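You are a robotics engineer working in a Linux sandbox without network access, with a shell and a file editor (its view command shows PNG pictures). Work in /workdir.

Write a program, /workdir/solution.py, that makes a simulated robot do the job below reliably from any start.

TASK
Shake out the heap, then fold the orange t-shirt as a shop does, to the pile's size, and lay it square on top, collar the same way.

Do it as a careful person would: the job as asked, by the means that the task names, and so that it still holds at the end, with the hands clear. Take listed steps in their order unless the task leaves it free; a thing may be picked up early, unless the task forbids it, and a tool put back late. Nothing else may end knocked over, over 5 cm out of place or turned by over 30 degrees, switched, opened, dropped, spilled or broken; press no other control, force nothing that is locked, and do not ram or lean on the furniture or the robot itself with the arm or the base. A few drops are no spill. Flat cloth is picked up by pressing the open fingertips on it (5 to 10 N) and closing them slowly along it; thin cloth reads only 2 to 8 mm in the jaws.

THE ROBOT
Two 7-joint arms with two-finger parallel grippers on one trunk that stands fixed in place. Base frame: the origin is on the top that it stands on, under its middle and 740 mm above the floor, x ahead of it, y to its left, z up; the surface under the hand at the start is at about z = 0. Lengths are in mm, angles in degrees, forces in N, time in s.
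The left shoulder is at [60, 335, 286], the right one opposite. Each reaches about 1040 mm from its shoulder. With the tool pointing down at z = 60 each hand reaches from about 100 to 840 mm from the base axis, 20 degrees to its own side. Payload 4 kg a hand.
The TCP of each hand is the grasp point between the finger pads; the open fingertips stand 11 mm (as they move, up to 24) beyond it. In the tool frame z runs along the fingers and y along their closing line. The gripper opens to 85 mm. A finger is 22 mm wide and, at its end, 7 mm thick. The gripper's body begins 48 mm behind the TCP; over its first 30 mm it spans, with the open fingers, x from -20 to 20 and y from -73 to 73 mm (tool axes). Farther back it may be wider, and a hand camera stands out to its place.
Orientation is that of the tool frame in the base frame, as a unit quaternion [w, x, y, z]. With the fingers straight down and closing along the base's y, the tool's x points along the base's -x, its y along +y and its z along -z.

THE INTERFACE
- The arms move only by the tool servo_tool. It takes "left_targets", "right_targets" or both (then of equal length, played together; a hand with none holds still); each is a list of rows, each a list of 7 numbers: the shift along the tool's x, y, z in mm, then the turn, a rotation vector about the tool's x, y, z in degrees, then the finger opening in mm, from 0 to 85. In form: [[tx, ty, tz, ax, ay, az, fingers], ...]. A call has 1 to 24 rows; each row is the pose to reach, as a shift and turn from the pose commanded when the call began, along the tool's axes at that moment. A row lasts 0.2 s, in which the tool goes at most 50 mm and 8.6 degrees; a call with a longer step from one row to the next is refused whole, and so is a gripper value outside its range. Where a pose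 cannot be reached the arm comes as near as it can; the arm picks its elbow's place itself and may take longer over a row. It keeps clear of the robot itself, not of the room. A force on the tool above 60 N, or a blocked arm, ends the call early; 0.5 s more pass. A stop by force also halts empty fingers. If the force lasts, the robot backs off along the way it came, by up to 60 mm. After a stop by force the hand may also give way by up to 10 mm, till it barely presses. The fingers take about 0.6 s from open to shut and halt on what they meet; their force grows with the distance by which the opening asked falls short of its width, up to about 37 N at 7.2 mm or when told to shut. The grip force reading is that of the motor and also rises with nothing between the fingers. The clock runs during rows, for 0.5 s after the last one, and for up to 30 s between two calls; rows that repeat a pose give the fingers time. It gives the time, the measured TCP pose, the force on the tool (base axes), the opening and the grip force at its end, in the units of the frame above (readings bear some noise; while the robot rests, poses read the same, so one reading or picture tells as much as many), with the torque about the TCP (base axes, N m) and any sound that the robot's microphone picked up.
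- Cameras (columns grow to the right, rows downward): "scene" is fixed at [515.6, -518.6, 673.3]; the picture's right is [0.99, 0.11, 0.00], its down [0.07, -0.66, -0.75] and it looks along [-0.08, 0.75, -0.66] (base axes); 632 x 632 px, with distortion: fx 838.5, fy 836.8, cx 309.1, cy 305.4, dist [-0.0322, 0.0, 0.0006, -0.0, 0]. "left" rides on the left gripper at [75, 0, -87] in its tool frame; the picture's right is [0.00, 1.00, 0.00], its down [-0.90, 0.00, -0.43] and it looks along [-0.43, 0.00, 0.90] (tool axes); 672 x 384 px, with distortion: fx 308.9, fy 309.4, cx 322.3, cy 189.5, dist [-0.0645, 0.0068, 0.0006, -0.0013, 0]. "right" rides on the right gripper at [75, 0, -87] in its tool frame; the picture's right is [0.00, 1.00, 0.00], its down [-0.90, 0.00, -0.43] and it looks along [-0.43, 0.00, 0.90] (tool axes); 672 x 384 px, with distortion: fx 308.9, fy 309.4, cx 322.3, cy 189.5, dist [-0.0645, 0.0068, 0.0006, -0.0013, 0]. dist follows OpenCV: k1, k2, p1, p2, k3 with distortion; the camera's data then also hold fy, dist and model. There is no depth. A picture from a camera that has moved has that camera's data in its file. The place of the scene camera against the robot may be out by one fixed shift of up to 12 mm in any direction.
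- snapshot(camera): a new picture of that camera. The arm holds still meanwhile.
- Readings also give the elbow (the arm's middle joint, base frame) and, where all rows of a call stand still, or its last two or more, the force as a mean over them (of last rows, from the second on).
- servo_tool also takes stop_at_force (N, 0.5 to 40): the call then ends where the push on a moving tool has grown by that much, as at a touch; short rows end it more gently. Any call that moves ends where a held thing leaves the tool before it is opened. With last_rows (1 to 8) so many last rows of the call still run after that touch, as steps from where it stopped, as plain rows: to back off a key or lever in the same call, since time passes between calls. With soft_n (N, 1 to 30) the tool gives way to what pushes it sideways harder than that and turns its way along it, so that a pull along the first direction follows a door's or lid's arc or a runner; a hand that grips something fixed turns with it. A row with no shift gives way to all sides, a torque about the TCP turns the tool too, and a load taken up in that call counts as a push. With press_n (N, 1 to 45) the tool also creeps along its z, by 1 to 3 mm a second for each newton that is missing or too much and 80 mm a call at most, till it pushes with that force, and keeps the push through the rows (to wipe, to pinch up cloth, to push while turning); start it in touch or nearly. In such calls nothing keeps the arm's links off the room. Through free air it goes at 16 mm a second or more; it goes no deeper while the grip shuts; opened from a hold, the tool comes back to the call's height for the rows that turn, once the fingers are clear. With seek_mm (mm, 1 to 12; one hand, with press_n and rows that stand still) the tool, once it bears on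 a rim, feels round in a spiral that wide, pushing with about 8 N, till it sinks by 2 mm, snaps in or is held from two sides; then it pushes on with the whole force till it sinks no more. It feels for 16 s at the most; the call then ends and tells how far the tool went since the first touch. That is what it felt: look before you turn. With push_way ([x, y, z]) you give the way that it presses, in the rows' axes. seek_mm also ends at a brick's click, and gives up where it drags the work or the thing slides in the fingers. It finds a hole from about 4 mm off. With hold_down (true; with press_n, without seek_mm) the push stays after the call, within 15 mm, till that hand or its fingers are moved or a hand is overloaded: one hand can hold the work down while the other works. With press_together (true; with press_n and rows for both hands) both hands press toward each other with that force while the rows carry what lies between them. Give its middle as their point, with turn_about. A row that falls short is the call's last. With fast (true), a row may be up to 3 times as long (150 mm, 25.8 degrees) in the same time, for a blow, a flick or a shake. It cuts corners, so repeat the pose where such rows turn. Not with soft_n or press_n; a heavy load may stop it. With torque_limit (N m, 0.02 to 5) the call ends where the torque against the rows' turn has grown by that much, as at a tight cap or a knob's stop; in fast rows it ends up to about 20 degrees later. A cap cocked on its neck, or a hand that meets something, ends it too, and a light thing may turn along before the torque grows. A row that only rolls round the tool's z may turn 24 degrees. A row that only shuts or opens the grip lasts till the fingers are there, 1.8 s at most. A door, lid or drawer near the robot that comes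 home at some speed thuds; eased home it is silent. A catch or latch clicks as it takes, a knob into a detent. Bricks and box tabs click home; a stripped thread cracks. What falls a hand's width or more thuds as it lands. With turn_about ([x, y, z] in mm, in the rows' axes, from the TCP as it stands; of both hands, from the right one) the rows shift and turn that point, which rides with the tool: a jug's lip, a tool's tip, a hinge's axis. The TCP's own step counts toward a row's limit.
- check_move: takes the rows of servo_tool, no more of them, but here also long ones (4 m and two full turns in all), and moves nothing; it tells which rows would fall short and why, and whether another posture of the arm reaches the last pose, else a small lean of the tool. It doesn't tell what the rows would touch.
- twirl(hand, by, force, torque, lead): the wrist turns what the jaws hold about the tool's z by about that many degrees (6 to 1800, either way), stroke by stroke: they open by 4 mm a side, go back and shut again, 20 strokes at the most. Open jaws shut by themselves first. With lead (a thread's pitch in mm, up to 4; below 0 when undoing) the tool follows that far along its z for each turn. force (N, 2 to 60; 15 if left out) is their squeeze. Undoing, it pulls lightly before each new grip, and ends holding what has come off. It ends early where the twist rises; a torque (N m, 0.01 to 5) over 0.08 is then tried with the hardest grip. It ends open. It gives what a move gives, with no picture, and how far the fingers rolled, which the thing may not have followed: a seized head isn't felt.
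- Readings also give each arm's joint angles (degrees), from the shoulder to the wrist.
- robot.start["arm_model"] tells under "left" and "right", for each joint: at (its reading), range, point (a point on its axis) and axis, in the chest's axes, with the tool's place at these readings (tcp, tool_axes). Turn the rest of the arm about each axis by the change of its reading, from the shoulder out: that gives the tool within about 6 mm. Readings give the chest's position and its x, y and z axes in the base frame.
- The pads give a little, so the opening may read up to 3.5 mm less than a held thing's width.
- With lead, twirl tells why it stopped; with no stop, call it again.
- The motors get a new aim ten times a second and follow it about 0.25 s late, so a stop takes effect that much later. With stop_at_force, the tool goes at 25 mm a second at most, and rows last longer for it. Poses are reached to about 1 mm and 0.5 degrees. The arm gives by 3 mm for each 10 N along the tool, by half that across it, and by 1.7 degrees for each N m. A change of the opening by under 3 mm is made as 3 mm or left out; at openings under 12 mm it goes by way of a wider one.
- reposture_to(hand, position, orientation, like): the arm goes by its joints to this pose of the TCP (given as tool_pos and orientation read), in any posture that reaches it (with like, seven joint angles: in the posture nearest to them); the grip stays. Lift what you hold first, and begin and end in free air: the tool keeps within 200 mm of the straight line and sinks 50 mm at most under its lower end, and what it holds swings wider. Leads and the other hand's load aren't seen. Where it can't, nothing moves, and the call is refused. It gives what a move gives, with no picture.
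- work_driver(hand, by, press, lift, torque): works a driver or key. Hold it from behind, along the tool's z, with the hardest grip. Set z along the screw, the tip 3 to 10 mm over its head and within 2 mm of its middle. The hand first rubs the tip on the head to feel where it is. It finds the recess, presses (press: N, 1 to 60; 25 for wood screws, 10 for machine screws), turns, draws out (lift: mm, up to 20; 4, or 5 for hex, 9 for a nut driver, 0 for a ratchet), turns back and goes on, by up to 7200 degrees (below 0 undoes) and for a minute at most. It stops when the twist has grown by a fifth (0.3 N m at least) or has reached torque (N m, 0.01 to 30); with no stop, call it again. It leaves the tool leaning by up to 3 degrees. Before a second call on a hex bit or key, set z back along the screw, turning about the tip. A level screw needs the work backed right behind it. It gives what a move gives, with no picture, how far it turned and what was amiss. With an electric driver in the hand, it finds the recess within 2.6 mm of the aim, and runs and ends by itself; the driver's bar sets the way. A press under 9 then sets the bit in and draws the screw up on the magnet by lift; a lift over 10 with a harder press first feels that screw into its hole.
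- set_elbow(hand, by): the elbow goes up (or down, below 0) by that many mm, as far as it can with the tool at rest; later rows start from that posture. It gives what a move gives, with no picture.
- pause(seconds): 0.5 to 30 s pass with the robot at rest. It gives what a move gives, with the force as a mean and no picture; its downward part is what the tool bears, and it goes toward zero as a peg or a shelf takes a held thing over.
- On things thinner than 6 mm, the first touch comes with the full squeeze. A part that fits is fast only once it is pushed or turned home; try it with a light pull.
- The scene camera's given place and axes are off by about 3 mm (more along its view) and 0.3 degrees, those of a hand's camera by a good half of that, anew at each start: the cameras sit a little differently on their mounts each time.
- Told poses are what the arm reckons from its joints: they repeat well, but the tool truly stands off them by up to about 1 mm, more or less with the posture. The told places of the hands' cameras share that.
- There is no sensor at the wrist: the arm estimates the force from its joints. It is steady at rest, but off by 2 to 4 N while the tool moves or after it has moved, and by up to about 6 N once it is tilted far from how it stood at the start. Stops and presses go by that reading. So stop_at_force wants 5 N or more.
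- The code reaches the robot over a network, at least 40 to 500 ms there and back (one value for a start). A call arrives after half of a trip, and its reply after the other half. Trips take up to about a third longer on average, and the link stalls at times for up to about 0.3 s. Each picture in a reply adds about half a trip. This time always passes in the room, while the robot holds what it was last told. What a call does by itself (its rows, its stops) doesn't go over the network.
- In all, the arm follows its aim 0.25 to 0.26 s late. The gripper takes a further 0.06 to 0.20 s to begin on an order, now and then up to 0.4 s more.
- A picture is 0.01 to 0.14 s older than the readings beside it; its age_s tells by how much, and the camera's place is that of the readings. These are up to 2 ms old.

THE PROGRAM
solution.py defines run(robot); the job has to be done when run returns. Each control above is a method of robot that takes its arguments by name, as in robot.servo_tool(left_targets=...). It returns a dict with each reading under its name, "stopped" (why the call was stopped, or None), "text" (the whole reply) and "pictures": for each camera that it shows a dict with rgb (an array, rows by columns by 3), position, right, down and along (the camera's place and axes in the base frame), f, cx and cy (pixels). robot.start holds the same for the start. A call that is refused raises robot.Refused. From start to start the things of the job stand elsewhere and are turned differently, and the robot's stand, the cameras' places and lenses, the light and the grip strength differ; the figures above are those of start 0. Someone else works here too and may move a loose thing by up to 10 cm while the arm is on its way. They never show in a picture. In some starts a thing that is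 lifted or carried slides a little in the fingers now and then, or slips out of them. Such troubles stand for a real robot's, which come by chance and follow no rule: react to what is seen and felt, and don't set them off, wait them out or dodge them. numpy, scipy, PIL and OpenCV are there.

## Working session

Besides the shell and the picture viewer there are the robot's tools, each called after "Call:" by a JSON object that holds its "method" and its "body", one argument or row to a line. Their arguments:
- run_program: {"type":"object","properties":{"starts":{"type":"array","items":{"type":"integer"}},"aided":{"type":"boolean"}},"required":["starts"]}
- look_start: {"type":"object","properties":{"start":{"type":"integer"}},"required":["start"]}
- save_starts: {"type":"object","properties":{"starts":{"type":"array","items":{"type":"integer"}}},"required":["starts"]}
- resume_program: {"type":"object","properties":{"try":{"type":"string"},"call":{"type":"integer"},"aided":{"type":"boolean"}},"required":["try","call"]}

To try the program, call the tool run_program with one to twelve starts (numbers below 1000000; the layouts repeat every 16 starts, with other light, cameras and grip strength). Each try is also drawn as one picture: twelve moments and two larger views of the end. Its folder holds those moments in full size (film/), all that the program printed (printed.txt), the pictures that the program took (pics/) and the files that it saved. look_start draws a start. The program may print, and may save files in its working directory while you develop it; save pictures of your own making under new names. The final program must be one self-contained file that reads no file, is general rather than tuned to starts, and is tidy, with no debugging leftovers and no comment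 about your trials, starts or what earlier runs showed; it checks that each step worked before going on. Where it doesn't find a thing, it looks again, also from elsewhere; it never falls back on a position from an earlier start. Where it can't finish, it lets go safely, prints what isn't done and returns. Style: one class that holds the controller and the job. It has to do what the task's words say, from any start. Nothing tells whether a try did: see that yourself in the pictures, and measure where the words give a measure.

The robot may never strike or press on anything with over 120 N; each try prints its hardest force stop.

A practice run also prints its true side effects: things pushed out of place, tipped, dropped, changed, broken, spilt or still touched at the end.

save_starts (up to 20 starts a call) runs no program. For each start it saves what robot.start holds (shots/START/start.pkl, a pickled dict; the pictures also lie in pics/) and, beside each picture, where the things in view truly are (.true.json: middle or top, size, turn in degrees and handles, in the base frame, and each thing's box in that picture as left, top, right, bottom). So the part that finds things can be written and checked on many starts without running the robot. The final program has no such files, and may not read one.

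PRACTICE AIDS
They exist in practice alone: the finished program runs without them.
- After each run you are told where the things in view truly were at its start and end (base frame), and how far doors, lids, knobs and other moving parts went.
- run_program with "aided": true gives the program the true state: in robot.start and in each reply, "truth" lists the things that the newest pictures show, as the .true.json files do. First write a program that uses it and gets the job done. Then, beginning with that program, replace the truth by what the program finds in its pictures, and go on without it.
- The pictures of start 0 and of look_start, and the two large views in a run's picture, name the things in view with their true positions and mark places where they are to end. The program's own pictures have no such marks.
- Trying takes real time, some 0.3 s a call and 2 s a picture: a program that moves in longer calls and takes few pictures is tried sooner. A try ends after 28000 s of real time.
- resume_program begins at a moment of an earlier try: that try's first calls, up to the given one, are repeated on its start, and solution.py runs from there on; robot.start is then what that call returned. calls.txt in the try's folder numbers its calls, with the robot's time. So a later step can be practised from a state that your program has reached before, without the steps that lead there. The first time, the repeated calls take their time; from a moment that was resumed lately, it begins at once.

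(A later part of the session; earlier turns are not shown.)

```bash
cd /workdir/dev; cat p0_head.py p1_motion.py p2_sight.py p3_find.py
```

```text
"""Shake out a heaped t-shirt, fold it as a shop does and lay it square on its pile.

A pose is [x, y, z of the fingertips, yaw, lean toward +x, lean toward +y, opening];
the two hands' poses go together as an array of two rows, left then right.
A frame is [x, y, heading] on the table; in it, s runs along the heading and t to its left.
"""
from contextlib import suppress
from itertools import permutations

import cv2
import numpy as np
from scipy import ndimage
from scipy.spatial.transform import Rotation

HANDS = ("left", "right")
SIDE = np.array([1, -1])
BOTH = np.array([True, True])
X, Y, Z, YAW, LEAN_X, LEAN_Y, GAP = range(7)
DOWN = Rotation.from_quat([0, 1, 0, 0])

# The hand as balls (x, y, z from the fingertips, radius): wrist, barrel, knuckles, camera, plug.
HAND_BALLS = np.array([[0, 0, -333, 64], [0, 0, -170, 48], [0, 46, -90, 25], [0, -46, -90, 25],
                       [72, 0, -130, 38], [-42, 0, -135, 26]], float)
CAMERA_ROOM = 84  # between the grips of hands whose cameras face each other
COLUMN_RADIUS = 47
ELBOW_SWING = (0, -40)
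LEANS = np.mgrid[-45:46, -45:46].reshape(2, -1).T.astype(float)

# The table is mapped on a grid of CELL mm.
CELL = 2.0
GRID = np.stack(np.meshgrid(np.arange(0, 900, CELL), np.arange(-800, 900, CELL), indexing="ij"), -1)
SEARCH = np.array([[0, 0], [90, 0], [0, -130], [0, 130], [-90, 0]])

# The shirt lying open, in mm: its body, and the middle of a cuff from the middle of the hem.
WIDTH, LENGTH, SHOULDER_DROP = 310, 435, 52
CUFF_S, CUFF_T = -285, 222

# How often the whole job, the spreading and any other step are tried.
ROUNDS, SPREADS, TRIES = 3, 10, 3


class ShirtFolder:
    def __init__(self, robot):
        self.robot = robot
        self.reading = robot.start
        joints = np.array([robot.start["arm_model"][hand]["point"] for hand in HANDS])
        self.shoulders = joints[:, 0] * [1, 1, 0] + robot.start["chest position"]
        self.upper_arm, self.forearm = np.linalg.norm(np.diff(joints[0, 1::2], axis=0), axis=1)
        self.walls = np.array([np.inf, np.inf])
        self.pile = self.pile_size = self.lane = self.place = self.colour = self.print_due = None
        self.pile_top = self.stage = self.mishaps = 0
        self.stacked = False
        self.shirt = np.zeros(GRID.shape[:2], bool)
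        self.pose = self.measured_pose([min(85, self.reading[hand + "_width"]) for hand in HANDS])

    # ---- Geometry ----

    @staticmethod
    def axes(heading):
        """Rows: the unit vectors along a heading and to its left."""
        c, s = np.cos(np.radians(heading)), np.sin(np.radians(heading))
        return np.array([[c, s], [-s, c]])

    @staticmethod
    def heading(vector):
        return np.degrees(np.arctan2(vector[..., 1], vector[..., 0]))

    @staticmethod
    def wrap(angle, period=360):
        return (angle + period / 2) % period - period / 2

    def to_table(self, frame, points):
        return frame[:2] + np.asarray(points) @ self.axes(frame[2])

    def to_frame(self, frame, points):
        return (points - frame[:2]) @ self.axes(frame[2]).T

    @staticmethod
    def tilt(lean):
        return Rotation.from_rotvec(lean @ [[0, -1, 0], [1, 0, 0]], degrees=True)

    def attitude(self, yaw, lean):
        return self.tilt(lean) * Rotation.from_euler("z", yaw, degrees=True) * DOWN

    @staticmethod
    def finger_reach(gap):
        """How far the fingertips stand beyond the TCP; they swing forward as they shut."""
        return np.sqrt(57.15 ** 2 - (gap / 2 - 4.9) ** 2) - 32.04

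    def tool(self, pose):
        """The TCP and the orientation of one hand's pose."""
        turn = self.attitude(pose[YAW], pose[LEAN_X:GAP])
        return pose[:YAW] - turn.apply([0, 0, self.finger_reach(pose[GAP])]), turn

    def pair(self, frame, s, t, z, yaw, ahead=0, outward=0, gap=0):
        """Poses mirrored about a frame's axis; each value is one number or one for each hand."""
        s, t, z, yaw, ahead, outward, gap, _ = np.broadcast_arrays(s, t, z, yaw, ahead, outward, gap, SIDE)
        lean = np.c_[ahead, SIDE * outward] @ self.axes(frame[2])
        return np.c_[self.to_table(frame, np.c_[s, SIDE * t]), z, frame[2] + SIDE * yaw, lean, gap]

    @staticmethod
    def vary(pose, z=None, rise=0, gap=None, shift=0):
        pose = pose.copy()
        pose[:, :Z] += shift
        pose[:, Z] = (pose[:, Z] if z is None else z) + rise
        if gap is not None:
            pose[:, GAP] = gap
        return pose

    # ---- Motion ----

    def read(self, name):
        return np.array([self.reading[f"{hand}_{name}"] for hand in HANDS])

    def bearing(self, i, point):
        """The direction of a point from an arm's shoulder, counted toward that arm's side."""
        return SIDE[i] * self.heading(point[:Z] - self.shoulders[i, :Z])

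    def measured_pose(self, gaps):
        poses = []
        for i, gap in enumerate(gaps):
            turn = Rotation.from_quat(np.roll(self.read("orientation")[i], -1))
            along = turn.apply([0, 0, 1])
            lean = along[:2] / max(np.hypot(*along[:2]), 1e-9) * np.degrees(np.arccos(min(-along[2], 1)))
            tip = self.read("tool_pos")[i] + along * self.finger_reach(gap)
            yaw = (self.tilt(lean).inv() * turn * DOWN.inv()).as_rotvec(degrees=True)[2]
            wound = SIDE[i] * (180 + self.bearing(i, tip) - self.read("joint angles")[i, 6])
            poses.append([*tip, wound + self.wrap(yaw - wound), *lean, gap])
        return np.array(poses)

    def balls(self, pose):
        return pose[:YAW] + self.tool(pose)[1].apply(HAND_BALLS[:, :3])

    def strain(self, i, poses, leans):
        """For each lean, how far a hand is beyond its arm's reach or too near a wall or column.

        Nearness to the other hand counts little, as that hand gives way in its turn.
        """
        turns = self.attitude(poses[i, YAW], leans).as_matrix()
        balls = poses[i, :YAW] + np.einsum("nij,bj->nbi", turns, HAND_BALLS[:, :3])
        radii = HAND_BALLS[:, 3]
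        wrist = balls[:, 0] - self.shoulders[i]
        reach, level = np.linalg.norm(wrist, axis=1), np.hypot(wrist[:, X], wrist[:, Y])
        crook = (self.forearm ** 2 + reach ** 2 - self.upper_arm ** 2) / (2 * self.forearm * reach)
        slope = np.arctan2(wrist[:, Z], level) - np.arccos(np.clip(crook, -1, 1))
        forearm = np.c_[wrist[:, :Z] * (np.cos(slope) / level)[:, None], np.sin(slope)]
        bend = np.degrees(np.arccos(np.clip(np.sum(forearm * turns[:, :, 2], axis=1), -1, 1)))
        elbow_room = self.shoulders[i] + 1.6 * (wrist - self.forearm * forearm) + 70
        apart = np.linalg.norm(balls[:, 0, :Z] - self.balls(poses[1 - i])[0, :Z], axis=1)
        excess = [0 * reach, 258 - reach, reach - 712, 5 * (bend - 113), (2 * radii[0] + 12 - apart) / 200,
                  (balls[..., :Z] + radii[:, None] + 13 - self.walls).max(axis=(1, 2)),
                  (elbow_room[:, :Z] - self.walls).max(axis=1)]
        for j, column in enumerate(self.shoulders):
            above = np.maximum(balls[..., Z] - column[Z], 0) * (j == i)
            away = np.hypot(np.linalg.norm(balls[..., :Z] - column[:Z], axis=2), above)
            excess.append((radii + COLUMN_RADIUS + 30 - away).max(axis=1))
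        return np.max(excess, axis=0)

    def fit(self, poses, uneven=1):
        """The nearest poses that the arms can take, by leaning the hands about their fingertips.

        A lean that lifts one finger above the other counts uneven times as much.
        """
        poses = poses.copy()
        poses[:, :Z] = np.minimum(poses[:, :Z], self.walls - 36)
        for i, pose in enumerate(poses):
            if self.strain(i, poses, pose[None, LEAN_X:GAP])[0] > 0:
                change = (LEANS - pose[LEAN_X:GAP]) @ self.axes(pose[YAW]).T
                cost = np.hypot(change[:, 0], uneven * change[:, 1]) + 50 * self.strain(i, poses, LEANS)
                pose[LEAN_X:GAP] = LEANS[np.argmin(cost)]
            middle = SIDE[i] * (180 + self.bearing(i, self.balls(pose)[1]))
            pose[YAW] = np.clip(pose[YAW], middle - 145, middle + 145)
        return poses

    def between(self, a, b, step, turn):
        """Poses after a, up to b, a step and a turn apart; the hands keep their distance as they circle."""
        way = max(np.linalg.norm(self.tool(p)[0] - self.tool(q)[0]) for p, q in zip(a, b))
        angle = np.linalg.norm((b - a)[:, YAW:GAP], axis=1).max()
        path = np.linspace(a, b, 1 + int(np.ceil(max(way / step, angle / turn, 1))))
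        arms = path[..., :Z] - path[..., :Z].mean(axis=1, keepdims=True)
        radii = np.linalg.norm(arms, axis=2, keepdims=True)
        path[..., :Z] += arms * np.maximum(radii[[0, -1]].min() / radii - 1, 0)
        return path[1:]

    def move(self, *goals, step=40, fast=False, **options):
        """Take the hands through the goals, step mm a row."""
        most = 3 if fast else 1
        path = [self.pose]
        for goal in goals:
            for poses in self.between(path[-1], self.fit(goal), step, 7 * most):
                path.extend(self.between(path[-1], self.fit(poses), 47 * most, 7.6 * most))
        for first in range(1, len(path), 24):
            self.play(np.array(path[first:first + 24]), fast=fast, **options)

    def play(self, path, **options):
        for i, hand in enumerate(HANDS):
            origin, start = self.tool(self.pose[i])
            rows = []
            for pose in path[:, i]:
                tcp, turn = self.tool(pose)
                rows.append([*start.inv().apply(tcp - origin),
                             *(start.inv() * turn).as_rotvec(degrees=True), np.clip(pose[GAP], 0, 85)])
            options[hand + "_targets"] = np.array(rows).tolist()
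        self.command(self.robot.servo_tool, path[-1], **options)

    def command(self, control, goal, **arguments):
        """Call a control that is to leave the hands at the goal; raise RuntimeError if it falls short."""
        try:
            self.reading = control(**arguments)
        except self.robot.Refused as refusal:
            raise RuntimeError(str(refusal)) from refusal
        trouble = self.reading["stopped"] or next((key for key in self.reading if "out of reach" in key), None)
        self.pose = self.measured_pose(goal[:, GAP]) if trouble else goal
        if trouble:
            raise RuntimeError(trouble)

    def ease_arms(self):
        """Bring each arm back to the posture in which its wrist has room and its elbow keeps clear."""
        for i, swing in enumerate(ELBOW_SWING):
            joints = self.read("joint angles")[i]
            if abs(joints[2] - swing) > 20 or min(joints[1], joints[5]) < -15:
                tcp, turn = self.tool(self.pose[i])
                bearing = self.bearing(i, tcp)
                like = [0.75 * swing - bearing, abs(joints[1]), swing, joints[3], 0, abs(joints[5]),
                        180 + bearing - SIDE[i] * self.pose[i, YAW]]
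                with suppress(RuntimeError):
                    self.command(self.robot.reposture_to, self.pose, hand=HANDS[i], position=tcp.tolist(),
                                 orientation=np.roll(turn.as_quat(), 1).tolist(), like=np.array(like).tolist())

    def hover(self, poses):
        """Take the empty hands up and over to poses high above the table."""
        try:
            self.move(self.vary(self.pose, z=np.maximum(self.pose[:, Z], 170)), poses, poses, step=100, fast=True)
        except RuntimeError:
            for hand in HANDS:
                with suppress(RuntimeError):
                    self.command(self.robot.set_elbow, self.pose, hand=hand, by=150)
            self.ease_arms()
            self.move(poses, poses)
        self.ease_arms()

    # ---- Sight ----

    def snap(self, i):
        return self.robot.snapshot(camera=HANDS[i])["pictures"][HANDS[i]]

    @staticmethod
    def project(picture, z):
        """The pixel of each grid cell at height z, and whether it shows beside the open fingers."""
        rays = np.dstack([GRID, np.full(GRID.shape[:2], z)]) - picture["position"]
        depth = np.maximum(rays @ picture["along"], 1)
        x, y = rays @ picture["right"] / depth, rays @ picture["down"] / depth
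        k1, k2, p1, p2, k3 = picture["dist"]
        r2 = np.minimum(x * x + y * y, 3)
        scale = 1 + r2 * (k1 + r2 * (k2 + r2 * k3))
        u = picture["f"] * (x * scale + 2 * p1 * x * y + p2 * (r2 + 2 * x * x)) + picture["cx"]
        v = picture["fy"] * (y * scale + p1 * (r2 + 2 * y * y) + 2 * p2 * x * y) + picture["cy"]
        rows, columns = picture["rgb"].shape[:2]
        inside = (r2 < 3) & (u > 1) & (u < columns - 2) & (v > 1) & (v < rows - 14)
        return u.astype(np.float32), v.astype(np.float32), inside & ((y < 0.125) | (np.abs(x) < 0.32))

    def top_view(self, pictures, z):
        """Log colours on the grid relative to the bare table's, each cell from the nearest camera."""
        total, weights = 0, 0
        for picture in pictures:
            u, v, seen = self.project(picture, z)
            rgb = cv2.GaussianBlur(picture["rgb"].astype(np.float32), (0, 0), 0.7)
            colour = np.log(cv2.remap(rgb, u, v, cv2.INTER_LINEAR) + 4)
            camera = picture["position"][:Z]
            near = np.all(GRID < np.minimum(self.walls, camera + 200), axis=2)
            table = seen & near & (colour[..., 0] - colour[..., 2] < 0.7)
            weight = seen * np.exp(-np.linalg.norm(GRID - camera, axis=2) / 30)
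            total = total + weight[..., None] * (colour - np.median(colour[table], axis=0))
            weights = weights + weight
        return (total / np.maximum(weights, 1e-30)[..., None]).astype(np.float32), weights > 0

    @staticmethod
    def orange(colour):
        """Where orange cloth lies, its print included."""
        red, green = colour[..., 0] - colour[..., 1], colour[..., 1] - colour[..., 2]
        mask = (red > 0.2) & (green > 0.17) & (red + green > 0.52) & (green < 3.5 * red)
        return ndimage.binary_opening(ndimage.binary_fill_holes(mask), iterations=2)

    @staticmethod
    def ink(colour, cloth):
        """The white and the dark parts of the print on a piece of cloth."""
        grey = ndimage.binary_erosion(cloth, iterations=2) & (colour[..., 0] - colour[..., 2] < 0.3)
        return grey & (colour[..., 2] > 0.4), grey & (colour[..., 0] < 0)

    @staticmethod
    def blobs(mask, least=12000):
        """The separate pieces of a mask that cover at least so many square mm, largest first."""
        labels, _ = ndimage.label(mask)
        areas = np.bincount(labels.ravel())[1:] * CELL ** 2
        return [labels == k + 1 for k in np.argsort(-areas) if areas[k] >= least]

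    def find_walls(self, colour, seen):
        """Where the table ends ahead and on the left: the strongest straight change of colour."""
        walls = []
        bare = np.where((seen & ~self.orange(colour))[..., None], colour, np.nan)
        for axis, view in ((X, bare), (Y, bare.swapaxes(0, 1))):
            places = np.unique(GRID[..., axis])[4:-4]
            if walls:
                view = view[:, :int(walls[0] / CELL)]
            change = view[8:] - view[:-8]
            lines = (places > 400) & (np.isfinite(change[..., 0]).sum(axis=1) * CELL > 200)
            change = np.nanmedian(change[lines], axis=1)
            strength = np.abs(change[:, 1]) + 3 * np.abs(change[:, 0] - change[:, 1])
            walls.append(places[lines][np.argmax(strength)] - 2 * CELL)
        return np.array(walls)

    @staticmethod
    def clutter(colour, seen):
        """Where anything stands out from the table around it."""
        levels = np.clip(colour * 80 + 128, 0, 255).astype(np.uint8)
        change = (levels - cv2.medianBlur(levels, 25).astype(float)) / 80
        stands_out = (np.abs(change).max(axis=2) > 0.3) | (np.ptp(colour, axis=2) > 0.5)
        return ndimage.binary_opening(stands_out & ndimage.binary_erosion(seen, iterations=6))

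    # ---- Finding things ----

    def look(self, place):
        """Pictures of both hand cameras from high above a place."""
        self.hover(self.pair(np.array([*place, 0]), 0, 150, 450, 90, outward=-10, gap=85))
        return [self.snap(0), self.snap(1)]

    def look_at_pile(self, place):
        """A picture of the right hand's camera from straight above the pile."""
        s = [max(0, 380 - place[X]), 0]
        self.hover(self.pair(np.array([*place, 0]), s, [400, 45], 420, 90, ahead=[0, -10], outward=-13, gap=85))
        return self.snap(1)

    @staticmethod
    def sample(values, points):
        cells = np.round((points - GRID[0, 0]) / CELL).astype(int)
        cells = np.clip(cells, 0, np.array(values.shape[:2]) - 1)
        return values[cells[..., 0], cells[..., 1]]

    def on_pile(self, margin):
        return np.all(np.abs(self.to_frame(self.pile, GRID)) < self.pile_size / 2 + margin, axis=2)

    def print_frame(self, colour, cloth):
        """The middle of the print on a piece of cloth and its heading toward the collar, if it shows."""
        white, dark = self.ink(colour, cloth)
        if white.sum() * CELL ** 2 < 1500 or not dark.any():
            return None
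        middle = GRID[white].mean(axis=0)
        return np.array([*middle, self.heading(middle - GRID[dark].mean(axis=0))])

    def printed(self, picture, z):
        """The piece of cloth, apart from where the shirt last lay, that shows the most print; and the print."""
        colour, _ = self.top_view([picture], z)
        pieces = [cloth for cloth in self.blobs(self.orange(colour)) if not np.any(cloth & self.shirt)]
        if not pieces:
            return None, None
        cloth = max(pieces, key=lambda piece: self.ink(colour, piece)[0].sum())
        return cloth, self.print_frame(colour, cloth)

    def survey(self):
        """Find the walls, the pile, the heap and a free lane in which to lay the shirt out."""
        between_hands = np.array([350, self.pose[:, Y].mean()])
        self.ease_arms()
        for offset in SEARCH:
            pictures = self.look(between_hands + offset)
            colour, seen = self.top_view(pictures, 0)
            self.walls = self.find_walls(colour, seen)
            pile, mark = self.printed(pictures[1], 0)
            if mark is None:
                continue
            heaps = [cloth for cloth in self.blobs(self.orange(colour)) if not np.any(cloth & pile)]
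            if heaps:
                self.find_pile(mark[:2], pictures[1])
                self.place = GRID[heaps[0]].mean(axis=0)
                cloths = ndimage.binary_dilation(heaps[0] | pile, iterations=15)
                self.choose_lane(self.clutter(colour, seen) & ~cloths | self.on_pile(0))
                return
        raise RuntimeError("the heap and the pile were not both found")

    def print_height(self, pictures):
        """The height of a print above the table, from its parallax in two pictures."""
        marks = [self.printed(picture, 0)[1][:2] for picture in pictures]
        slants = [(p["position"][:Z] - mark) / p["position"][Z] for p, mark in zip(pictures, marks)]
        parallax = slants[0] - slants[1]
        return (marks[1] - marks[0]) @ parallax / (parallax @ parallax)

    def find_pile(self, place, from_afar=None):
        """The pile's frame, heading toward the collar, and size; given a picture from afar, also its height."""
        for offset in SEARCH:
            above = self.look_at_pile(place + offset)
            if from_afar and self.printed(above, 0)[1] is not None:
                self.pile_top = self.print_height([from_afar, above]) + 4
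            cloth, mark = self.printed(above, 0.7 * self.pile_top)
            if mark is not None:
                centre, _, angle = cv2.minAreaRect(GRID[cloth].astype(np.float32))
                self.pile = np.array([*centre, mark[2] + self.wrap(angle - mark[2], 90)])
                self.pile_size = np.ptp(self.to_frame(self.pile, GRID[cloth]), axis=0) + CELL
                return
        raise RuntimeError("the pile was not found")

    def choose_lane(self, taken):
        """Where the hem is to lie so that the open shirt keeps clear of the wall, the columns and all else."""
        x = min(np.clip(self.walls[X] - 66, 555, 630), self.walls[X] - 40)
        taken = taken & (GRID[..., X] > self.shoulders[0, X] + 80) & (GRID[..., X] < x)
        room = (ndimage.distance_transform_edt(~taken) - ndimage.distance_transform_edt(taken)) * CELL
        s = np.arange(-LENGTH + 60, 0, 10.0)
        half = np.where(np.abs(s - CUFF_S) < 60, CUFF_T + 10, WIDTH / 2 + 15)
        shape = np.concatenate([np.c_[s, half * share] for share in np.linspace(-1, 1, 41)])
        ys = self.place[Y] + np.arange(-200, 200, 4)
        clearance = np.array([self.sample(room, shape + [x, y]).min() for y in ys])
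        y = ys[np.argmax(np.minimum(clearance, 30) - 0.05 * np.abs(ys))]
        self.lane = np.array([min(x, max(590, 560 + 0.4 * abs(y))), y, 0])

    def find_shirt(self):
        """Map the shirt from above its middle, or as near to that as keeps the elbows ahead of the shoulders."""
        for offset in (SEARCH[0], *SEARCH):
            above = self.place + offset
            self.colour, _ = self.top_view(self.look([max(above[X], 420), above[Y]]), 6)
            found = self.blobs(self.orange(self.colour) & ~self.on_pile(6))
            if found:
                self.shirt, self.place, self.stacked = found[0], GRID[found[0]].mean(axis=0), False
                if np.linalg.norm(self.place - above) < 70 + np.linalg.norm(offset):
                    return
        raise RuntimeError("the shirt was not found")

    # ---- The shirt's shape ----

    def tip(self, way):
        """A grip just inside the outermost point of the shirt along a way, clear of the pile and the columns."""
        points = GRID[self.shirt & ~self.on_pile(25)]
        points = points[np.linalg.norm(points[:, None] - self.shoulders[:, :Z], axis=2).min(axis=1) > 160]
        along = points @ way / np.linalg.norm(way)
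        return points[along > along.max() - 25].mean(axis=0)

    def two_ends(self):
        """Grips at both ends of the shirt along its longest way."""
        hull = cv2.convexHull(GRID[self.shirt].astype(np.float32))[:, 0]
        way = max((hull[:, None] - hull).reshape(-1, 2), key=np.linalg.norm)
        return self.tip(way), self.tip(-way)

    def cover(self):
        """The shirt's area, as a share of what it covers lying open."""
        return self.shirt.sum() * CELL ** 2 / (WIDTH * LENGTH)

    def corners(self):
        """The points at which the outline turns sharply outward."""
        outlines, _ = cv2.findContours(self.shirt.astype(np.uint8), cv2.RETR_EXTERNAL, cv2.CHAIN_APPROX_NONE)
        columns, rows = max(outlines, key=len)[:, 0].T
        cover = cv2.GaussianBlur(self.shirt.astype(np.float32), (0, 0), 16 / CELL)[rows, columns]
        return GRID[rows, columns][(cover < 0.43) & (cover == ndimage.minimum_filter1d(cover, 31, mode="wrap"))]

    def find_hem(self):
        """The frame, heading outward, and half the span of a square-cornered end as wide as the body."""
        best, hem = 0.89, (None, 0)
        for left, right in permutations(self.corners(), 2):
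            half = np.linalg.norm(left - right) / 2
            if not 0.85 < 2 * half / WIDTH < 1.07:
                continue
            frame = np.array([*(left + right) / 2, self.wrap(self.heading(left - right) - 90)])
            fits = []
            for beyond in (-18, 18):
                rim = [np.linspace([beyond, -half + 20], [beyond, half - 20], 20)]
                rim += [np.linspace([-20, t], [-140, t], 10) for t in SIDE * (WIDTH / 2 - 4 + 2 * beyond)]
                fits.append(self.sample(self.shirt, self.to_table(frame, np.concatenate(rim))) == (beyond < 0))
            if np.mean(fits) > best:
                best, hem = np.mean(fits), (frame, half)
        return hem

    def face_up(self):
        return self.ink(self.colour, self.shirt)[0].sum() * CELL ** 2 > 600

    def extent(self, origin, heading):
        """How far the shirt reaches from a point along a heading."""
        points = self.to_frame(np.array([*origin, heading]), GRID[self.shirt])
        return points[np.abs(points[:, 1]) < 4, 0].max(initial=0)

    def edges(self, frame, s):
        """How far the shirt reaches to the left and to the right of a frame's axis at s."""
        return np.array([self.extent(self.to_table(frame, [at, 0]), frame[2] + 90 * side)
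                         for at, side in np.broadcast(s, SIDE)])

    def body(self, stretch):
        """The frame at the far end, midway between the sides along a stretch, and the length."""
        frame = np.array([*self.place, 0])
        for _ in range(3):
            along = self.to_frame(frame, GRID[self.shirt])[:, 0]
            end = np.percentile(along, 98) + 0.018 * np.ptp(along)
            back = np.linspace(30, stretch, 20)
            edges = np.array([self.edges(frame, end - s) for s in back])
            slope, offset = np.polyfit(-back, edges @ SIDE / 2, 1)
            frame = np.array([*self.to_table(frame, [end, offset]), frame[2] + np.degrees(np.arctan(slope))])
        return frame, end - along.min()

    def tucks(self, frame, length):
        """For each side, the s of a grip at the cuff's upper corner and how far the sleeve is tucked in.

        A tucked sleeve is short and draws a notch into the shoulder; one that lies doubled over does not.
        """
        points = self.to_frame(frame, GRID[self.shirt])
        s = np.array([points[np.argmax(points @ [-0.5, side]), 0] + 14 for side in SIDE])
        sides = [self.extent(self.to_table(frame, [0, t]), frame[2] + 180) for t in SIDE * (WIDTH / 2 - 10)]
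        notches = length - SHOULDER_DROP - np.array(sides)
        return s, np.minimum(CUFF_T + 3 - self.edges(frame, s), 1.5 * notches)

    def outermost(self, frame, stretch, line):
        """For each side, the s along a stretch at which the shirt stands out most beyond a line."""
        s, t = self.to_frame(frame, GRID[self.shirt]).T
        places = []
        for side in SIDE:
            beyond = np.where((s > stretch[0]) & (s < stretch[1]), side * t, 0) - line
            places.append(s[beyond > beyond.max() - np.clip(beyond.max() / 2, 4, 35)].mean())
        return np.array(places)

    def collar_corners(self, frame):
        """How far the collar's two corners lie behind the hem's frame, and how far beside its axis."""
        points = self.to_frame(frame, GRID[self.shirt])
        halves = [np.abs(points[side * points[:, 1] > 20]) for side in SIDE]
        return np.array([half[half[:, 0] > half[:, 0].max() - 3].mean(axis=0) for half in halves]).T

    def box(self, frame):
        """The middle and the size of the shirt in a frame."""
        points = self.to_frame(frame, GRID[self.shirt])
        return (points.min(axis=0) + points.max(axis=0)) / 2, np.ptp(points, axis=0)
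```

```bash
cd /workdir/dev; cat p4_hand.py p5_job.py; cat mk.sh; cat hook_t.py; cat var.py; ls
```

```text
    # ---- Handling cloth ----

    def sideways(self, frame):
        """For each hand, the way from its side toward a frame's axis."""
        return -np.outer(SIDE, self.axes(frame[2])[1])

    def lengthways(self, heading):
        return np.tile(self.axes(heading)[0], (2, 1))

    def holding(self, least=0.8):
        return (self.pose[:, GAP] == 0) & (self.read("width") > least)

    def pinch(self, edges, inward, depth=22, force=8, thickness=2, least=1, busy=BOTH):
        """The busy hands take hold of edges of cloth, depth mm inward of them; the jaws must then read least mm.

        The inner finger pins the cloth while the outer one slides along beneath and turns the edge up.
        """
        def closing(gap):
            poses = self.vary(edges, gap=gap, shift=inward * (depth - gap / 2))
            poses[:, LEAN_X:GAP] += inward * np.degrees(np.arcsin(thickness / (max(gap, 13, 2 * thickness) + 7)))
            poses = self.fit(poses, uneven=4)
            for pose, way, needed in zip(poses, inward, busy):
                across, along, _ = self.tool(pose)[1].as_matrix().T
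                rise = along[Z] * np.sign(along[:Z] @ way) * (gap / 2 + 3.5)
                pose[Z] += max(rise, thickness - rise) + 5 * abs(across[Z]) if needed else 100
            return poses

        # Half of any lean that is needed, taken in advance, keeps it to one side throughout.
        edges = (edges + self.fit(edges, uneven=8)) / 2
        start = closing(depth + 10)
        self.move(self.vary(start, rise=185), self.vary(start, rise=65), step=100, fast=True)
        free = self.read("ft_force")[:, Z]
        self.move(*[self.vary(start, rise=rise) for rise in (14, 6, 2, 0)])
        press = np.clip(0.3 * (force + free - self.read("ft_force")[:, Z]), -6, 7)
        self.move(*[self.vary(closing(gap), rise=-press) for gap in (*np.linspace(depth + 10, 13, 5), 0, 0)])
        self.move(self.vary(self.pose, rise=12))
        if not self.holding(least)[busy].all():
            self.let_go(-inward, 12)
            raise RuntimeError("the cloth was missed")

    def release(self, poses, onward, comb, gap=26):
        """Poses that open the jaws onward, then comb the edge that they held flat that way."""
        return [self.vary(poses, gap=gap, rise=rise, shift=onward * (gap / 2 + share * comb))
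                for rise, share in ((1, 0), (2, 0), (3, 0.3), (4, 0.65), (6, 1), (25, 1), (65, 1))]

    def let_go(self, onward, comb):
        self.move(*self.release(self.pose, onward, comb))

    def shake_and_lay(self, poses, nearest=160, end=None, drop=LENGTH - 10):
        """Shake the shirt, which hangs drop mm, then lay it along the lane, between x = nearest and x = end."""
        def hands(x, z):
            carrying = self.vary(poses, z=z, shift=[x, self.lane[Y]] - poses[busy, :Z].mean(axis=0))
            return np.where(busy[:, None], carrying, self.pair(self.lane, -150, 250, 300, 90))

        busy = self.holding()
        if not busy.any():
            raise RuntimeError("the shirt slipped")
        end = end or self.lane[X] - 24
        slack = max(0, nearest + drop - end - 40)
        first = end + 40 - drop + slack
        self.place = np.array([(first + end + 40) / 2, self.lane[Y]])
        self.move(self.vary(self.pose, z=np.maximum(self.pose[:, Z], 250)), hands(300, 470))
        self.move(*[hands(300, z) for z in (480, 425, 495, 425, 495, 495)], step=140, fast=True)
        self.move(hands(first, drop + 45), hands(first, drop), hands(first + 15, drop - 40),
                  hands(end - 20, 50 + slack), hands(end, 16), step=35)
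        held = self.holding()
        self.let_go(self.lengthways(0), 25)
        self.stage = self.stage + 1 if held.all() else 0

    def put_down(self):
        """After a mishap, leave the shirt on the table and free the hands."""
        with suppress(RuntimeError):
            if np.any(self.pose[self.holding(), Z] > 120):
                self.stacked = False
                self.shake_and_lay(self.pose)
        with suppress(RuntimeError):
            low = np.where(self.holding(), np.minimum(self.pose[:, Z], self.pile_top + 40), self.pose[:, Z])
            self.move(self.vary(self.pose, z=low))
        with suppress(RuntimeError):
            self.move(*[self.vary(self.pose, gap=30, rise=rise) for rise in (0, 0, 50)])

    def spread_by_ends(self, *ends):
        """Take the shirt by two ends, draw them apart till it is taut, shake it and lay it out."""
        right, left = sorted(ends, key=lambda end: end[Y])
        frame = np.array([*(left + right) / 2, self.heading(left - right) - 90])
        half = np.linalg.norm(left - right) / 2
        self.pinch(self.pair(frame, 0, half + 6, 0, 0, outward=min(0, (half - 110) / 2)), self.sideways(frame))
        aloft = np.array([300, self.lane[Y], 0])
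        half = max(half - 16, 85)
        self.move(self.vary(self.pose, z=160), self.pair(aloft, 0, half, 440, 0))
        half = max(half, CUFF_T - 12)
        try:
            self.move(self.pair(aloft, 0, half, 440, 0), step=4, stop_at_force=6)
        except RuntimeError:
            half = np.ptp(self.pose[:, Y]) / 2 - 10
        self.shake_and_lay(self.pair(aloft, 0, half, 440, 0), 280, min(self.walls[X] - 80, 620), 370)

    def spread_by_hem(self, hem, half):
        """Take the shirt by the corners of its hem, shake it and lay it out, face down if the arms allow."""
        facing = self.wrap(hem[2] + 180 * self.face_up())
        frame = np.array([*hem[:2], facing if abs(facing) < 115 else self.wrap(facing, 180)])
        self.pinch(self.pair(frame, 0, half - 16, 0, 90), -self.lengthways(hem[2]))
        lifted = self.pair(np.array([380, self.lane[Y], 0]), 0, half - 18, 250, 90)
        self.move(lifted)
        self.shake_and_lay(lifted)
        self.stage = 0

    def spread_by_tip(self, tip, heading, floor=0):
        """Lift the shirt with one hand by a tip that points along a heading, so that it falls open."""
        busy = (SIDE > 0) == (tip[Y] > self.lane[Y])
        yaw = (SIDE * heading + 45) % 180 + 45
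        hands = self.pair(np.array([*tip, 0]), ~busy * (380 - tip[X]), ~busy * 280, floor, np.where(busy, yaw, 90))
        self.pinch(hands, -self.lengthways(heading), busy=busy)
        self.shake_and_lay(hands)

    def spread(self):
        """Shake the shirt by the points that bring it nearer to lying open, face down, hem away.

        While no hem shows, these stages follow each other: by both ends, twice by the tip that hung
        lowest and the end across from it, and by the lowest tip alone. Where a grip keeps
        failing, the shirt is lifted by one tip after another round its outline instead.
        """
        hem, half = self.find_hem()
        lowest = self.tip([-1, 0])
        if self.mishaps > 1:
            tip = self.tip(self.axes(100 * self.mishaps)[0])
            self.spread_by_tip(tip, self.heading(tip - self.place))
        elif hem is not None and self.cover() > 0.42 and abs(hem[2]) > 60:
            self.spread_by_hem(hem, half)
        elif hem is not None and self.cover() > 0.8:
            ways = [[0, -1], [1, -1] if self.face_up() else [0, 1]] @ self.axes(hem[2])
            self.spread_by_ends(*map(self.tip, ways))
        elif self.stage == 0:
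            self.spread_by_ends(*self.two_ends())
        elif self.stage < 3:
            ends = [self.tip([1, side]) for side in SIDE]
            self.spread_by_ends(lowest, max(ends, key=lambda end: np.linalg.norm(end - lowest)))
        else:
            self.spread_by_tip(lowest, self.heading(lowest - self.place))

    def draw_cuffs(self, frame, s, slack, busy):
        """The busy hands take the cuffs at s and draw them outward by their slack."""
        t = np.where(busy, self.edges(frame, s), WIDTH / 2 + 30)
        self.pinch(self.pair(frame, s, t, 0, 180), self.sideways(frame), 19, busy=busy)
        drawn = self.pair(frame, np.minimum(s, CUFF_S - 45), t - 19 + slack, np.where(busy, 5, 105), 180)
        self.move(self.vary(drawn, rise=12), drawn, step=10)
        self.let_go(-self.sideways(frame), 0)

    def turn_flaps(self, frame, s, busy, line, height, goal, tried):
        """One busy hand after the other carries the edge at s over its fold line, to s = goal, and lets go."""
        depth = 19 + 5 * tried
        t = np.where(busy, self.edges(frame, s), CUFF_T) - depth
        self.pinch(self.pair(frame, s, t + depth, 0, 180), self.sideways(frame), depth, 8 + 2 * tried, busy=busy)
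        slant = np.clip(goal - s, -30, 0)
        for i in np.flatnonzero(busy):
            arc = [self.pair(frame, s + slant * share, line + (t - line) * np.cos(np.pi * share),
                             8 + (height - 8) * share + 0.75 * (t - line) * np.sin(np.pi * share), 180)
                   for share in np.linspace(0, 1, 4 + int((t[i] - line) / 20))[1:]]
            arc += self.release(arc[-1], self.sideways(frame), 15)
            arc.append(self.pair(frame, s, 210, 110, 180, gap=26))
            self.move(*[np.where(np.c_[SIDE] == SIDE[i], poses, self.pose) for poses in arc], step=44)

    def turn_collar(self, frame, tried):
        """Take both shoulders, so near the collar that it cannot flop back, and carry them over to the hem."""
        behind, beside = self.collar_corners(frame)
        inside = self.pair(frame, 42 - behind, beside, 0, 45, ahead=-16, outward=-16)
        headings = frame[2] + 135 * SIDE
        outward = self.axes(headings)[0].T
        reach = np.array([[self.extent(pose[:Z], heading)] for pose, heading in zip(inside, headings)])
        depth = 25 + 4 * tried
        crowding = max(0, CAMERA_ROOM - beside.sum() - np.sum(reach - depth) / np.sqrt(2))
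        edges = self.vary(inside, shift=outward * reach - self.sideways(frame) * crowding / 2)
        self.pinch(edges, -outward, depth, 9 + 2 * tried, 4, 1.4)
        s, t = self.to_frame(frame, self.pose[:, :Z]).T
        crease = (min(33, self.walls[X] - 16 - frame[X]) - behind.max()) / 2
        self.move(*[self.pair(frame, crease - (crease - s) * np.cos(np.pi * share), SIDE * t + 6 * share,
                              3 + 28 * share + 0.5 * (crease - s) * np.sin(np.pi * share),
                              45 + 90 * share, -14, -min(28, 18 + 36 * share))
                    for share in np.linspace(0, 1, 15)[1:]], step=46)
        self.place = self.to_table(frame, [-100, 0])
        self.let_go(self.axes(frame[2] + 45 * SIDE)[0].T, 18)

    def carry_to_pile(self, frame, t):
        """Scoop the folded shirt up by its sides, t from the frame's axis, and drape it onto the pile."""
        def hands(base, back, z, pitch):
            return self.pair(base, s - back, t, z, 180, pitch, -24)

        middle, size = self.box(frame)
        hang = size[0] - 85
        s = middle[0] - size[0] / 2 + hang
        depth = np.clip(np.max(self.edges(frame, s) - t), 25, 70)
        self.pinch(self.pair(frame, s, t + depth, 0, 180), self.sideways(frame), depth, 10, 9, 4.7)
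        goal = np.array([*self.to_table(self.pile, [6, 0] - middle), self.pile[2]])
        top, back = self.pile_top, 0.83 * hang
        self.move(hands(frame, 25, 70, 14), hands(frame, hang / 2, top + hang + 27, 8), step=30)
        self.move(hands(goal, 80, top + hang + 27, 4), hands(goal, back, top + hang + 12, 4), step=35)
        if not self.holding().all():
            raise RuntimeError("the folded shirt slipped")
        self.stacked = True
        self.move(hands(goal, back, top + back, 6), hands(goal, 0.2 * back, top + 50, 20),
                  hands(goal, 0, top + 24, 20), hands(goal, 0, top + 20, 0), step=25)
        self.let_go(-self.sideways(goal), 15)

    # ---- The job ----

    def attempt(self, action, *arguments):
        """Do one piece of handling; if it is cut short, put the shirt down. The caller looks at the outcome."""
        try:
            action(*arguments)
            self.mishaps = 0
        except RuntimeError:
            self.mishaps += 1
            self.put_down()

    def lies_open(self):
        """Whether the shirt lies flat and face down, its collar toward the robot."""
        hem, _ = self.find_hem()
        if hem is None or abs(hem[2]) > 20 or self.cover() < 0.9 or self.face_up():
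            return False
        return self.body(200)[1] > 0.955 * LENGTH

    def shake_out(self):
        """Spread the shirt till it lies open."""
        self.find_shirt()
        for _ in range(SPREADS):
            self.attempt(self.spread)
            self.find_shirt()
            if self.lies_open():
                return
        raise RuntimeError("it did not come to lie open")

    def smooth_sleeves(self):
        """Draw out any sleeve that lies tucked under its shoulder."""
        for _ in range(2):
            frame, length = self.body(200)
            s, slack = self.tucks(frame, length)
            if slack.max() < 18:
                return
            self.attempt(self.draw_cuffs, frame, s, slack, slack >= 18)
            self.find_shirt()

    def fold_in(self, frame, stretch, line, height, goal):
        """Fold whatever stands out beyond the lines on both sides along a stretch onto the back."""
        for tried in range(TRIES + 1):
            s = self.outermost(frame, stretch, line)
            busy = self.edges(frame, s) > self.pile_size[1] / 2 + 22
            if not busy.any():
                return
            if tried < TRIES:
                beside = s + 22 * min(tried, self.mishaps)
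                self.attempt(self.turn_flaps, frame, beside, busy, line, height, goal, tried)
                self.find_shirt()
        raise RuntimeError("a side did not stay folded")

    def fold_sides(self):
        """Fold the sides in, first near the hem, then by the cuffs; the bend takes up some of the width."""
        frame, half = self.body(200)[0], self.pile_size[1] / 2
        self.fold_in(frame, (-76, -64), half - 4, 10, -70)
        self.fold_in(frame, (-LENGTH, -150), half - 18, 16, CUFF_S - 27)
        frame = self.body(350)[0]
        if not all(-40 < self.edges(frame, s).sum() - 2 * half < 28 for s in (-100, -200, -300)):
            raise RuntimeError("its sides did not fold to the pile's width")

    def fold_half(self):
        """Fold the collar over to the hem; give the hem's frame and the lower half's edges."""
        for tried in range(TRIES):
            frame = self.body(350)[0]
            lower = self.edges(frame, -70)
            self.attempt(self.turn_collar, frame, tried)
            self.find_shirt()
            if self.face_up():
                return frame, lower
        raise RuntimeError("its collar did not come over to the hem")

    def stack(self, frame, lower):
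        """Lay the folded shirt on the pile, looking at both just before."""
        for tried in range(TRIES):
            self.find_pile(self.pile[:2])
            self.find_shirt()
            middle, size = self.box(frame)
            mark = self.print_frame(self.colour, self.shirt)
            if mark is None or np.abs(size - self.pile_size).max() > 40:
                raise RuntimeError("it did not fold to the pile's size")
            self.print_due = self.to_frame(frame, mark[:2]) - middle
            self.attempt(self.carry_to_pile, frame, np.maximum(lower - 30 - 6 * tried, 45))
            if self.stacked:
                return
        raise RuntimeError("it could not be carried")

    def lies_square(self):
        """Whether the shirt keeps within the pile's edges, its print upright and where it is due."""
        cloth, mark = self.printed(self.look_at_pile(self.pile[:2]), self.pile_top + 15)
        if mark is None or abs(self.wrap(mark[2] - self.pile[2])) > 25:
            return False
        beyond = np.abs(self.to_frame(self.pile, GRID[cloth])) - self.pile_size / 2
        return max(beyond.max(), np.abs(self.to_frame(self.pile, mark[:2]) - self.print_due).max()) < 25

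    def unstack(self):
        """Lift the shirt off the pile by its collar and lay it in the lane."""
        collar = self.to_table(self.pile, [self.pile_size[0] / 2 - 18, 0])
        self.spread_by_tip(collar, self.pile[2], self.pile_top + 3)
        self.stacked = False

    def work(self):
        """Do the job; where a step cannot be mended, shake the shirt out anew."""
        for rounds_left in reversed(range(ROUNDS)):
            try:
                if not self.stacked:
                    undone = "shaken out, folded or stacked"
                    if self.lane is None:
                        self.survey()
                    self.shake_out()
                    self.smooth_sleeves()
                    undone = "folded or stacked"
                    self.fold_sides()
                    frame, lower = self.fold_half()
                    undone = "stacked"
                    self.stack(frame, lower)
                undone = "seen to lie square on the pile"
                if self.lies_square():
                    return
                report = "The shirt does not lie square on the pile."
                if rounds_left:
                    self.unstack()
            except (RuntimeError, ValueError) as trouble:
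                report = f"The shirt is not {undone}: {trouble}."
                self.put_down()
        print(report)


def run(robot):
    ShirtFolder(robot).work()
#!/bin/bash
# mk.sh: dev build;  mk.sh final: the plain program
cd /workdir/dev
if [ "$1" = final ]; then cat p[0-9]_*.py > ../solution.py
else ( echo "SRC = r'''"; cat p[0-9]_*.py; echo "'''"; cat hook0.py var.py ${1:-hook1.py} ) > ../solution.py; fi
python3 - <<'PY'
import ast,glob
ast.parse(open('/workdir/solution.py').read())
src="".join(open(f).read() for f in sorted(glob.glob("p[0-9]_*.py"))); ast.parse(src)
exec(open("var.py").read())
for k,v in VARIANTS.items():
    s=src
    for a,b in v: assert s.count(a)==1,(k,a,s.count(a)); s=s.replace(a,b)
    ast.parse(s)
print("lines",src.count("\n"),"longest",max(map(len,src.split("\n"))))
PY
for _old, _new in VARIANTS.get(0, []):
    assert SRC.count(_old) == 1, _old
    SRC = SRC.replace(_old, _new)
exec(compile(SRC, "sol", "exec"))
def run(robot):
    np.set_printoptions(precision=1, suppress=True, legacy="1.25")
    say(VARIANTS.get(0))
    f = ShirtFolder(Spy(robot)); f.pile_size = np.array([226., 187]); f.pile_top = 38
    if START % 16 == 8:
        f.walls = np.array([593., 690]); f.pile = np.array([311, -150, -20.]); f.lane = np.array([553, 213., 0]); f.place = np.array([350., 215])
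    else:
        f.walls = np.array([642., 640]); f.pile = np.array([331, -203, 17.]); f.lane = np.array([576, 160., 0]); f.place = np.array([370., 160])
    try:
        f.find_shirt(); frame, length = f.body(350); say("strip", frame, length, f.collar_corners(frame))
        try: f.turn_collar(frame, 0)
        except RuntimeError as e: say("Error", e); f.snap(0); f.snap(1); f.put_down()
        f.find_shirt()
    except Exception: say(traceback.format_exc()[-600:])
VARIANTS = {}
a.py
base.py
dry.py
e.py
ed.py
ends.py
filmv.py
fin.py
hmap.py
hook0.py
hook1.py
hook_c.py
hook_r.py
hook_res.py
hook_t.py
judge.py
kin.py
mk.sh
mos.py
neat.py
off.py
offs.py
old
own.py
p0_head.py
p1_motion.py
p2_sight.py
p3_find.py
p4_hand.py
p5_job.py
posture.py
raw.py
rep.py
s1.py
see.py
seq.py
sm.sh
stage.py
states.py
stops.sh
survey_view.py
t_col.py
t_collar.py
t_hem.py
t_lean.py
t_mid.py
t_open.py
t_pack.py
t_same.py
t_sh.py
t_states.py
t_tips.py
t_tips2.py
t_tips3.py
t_turn.py
var.py
vis.py
x_check.py
```

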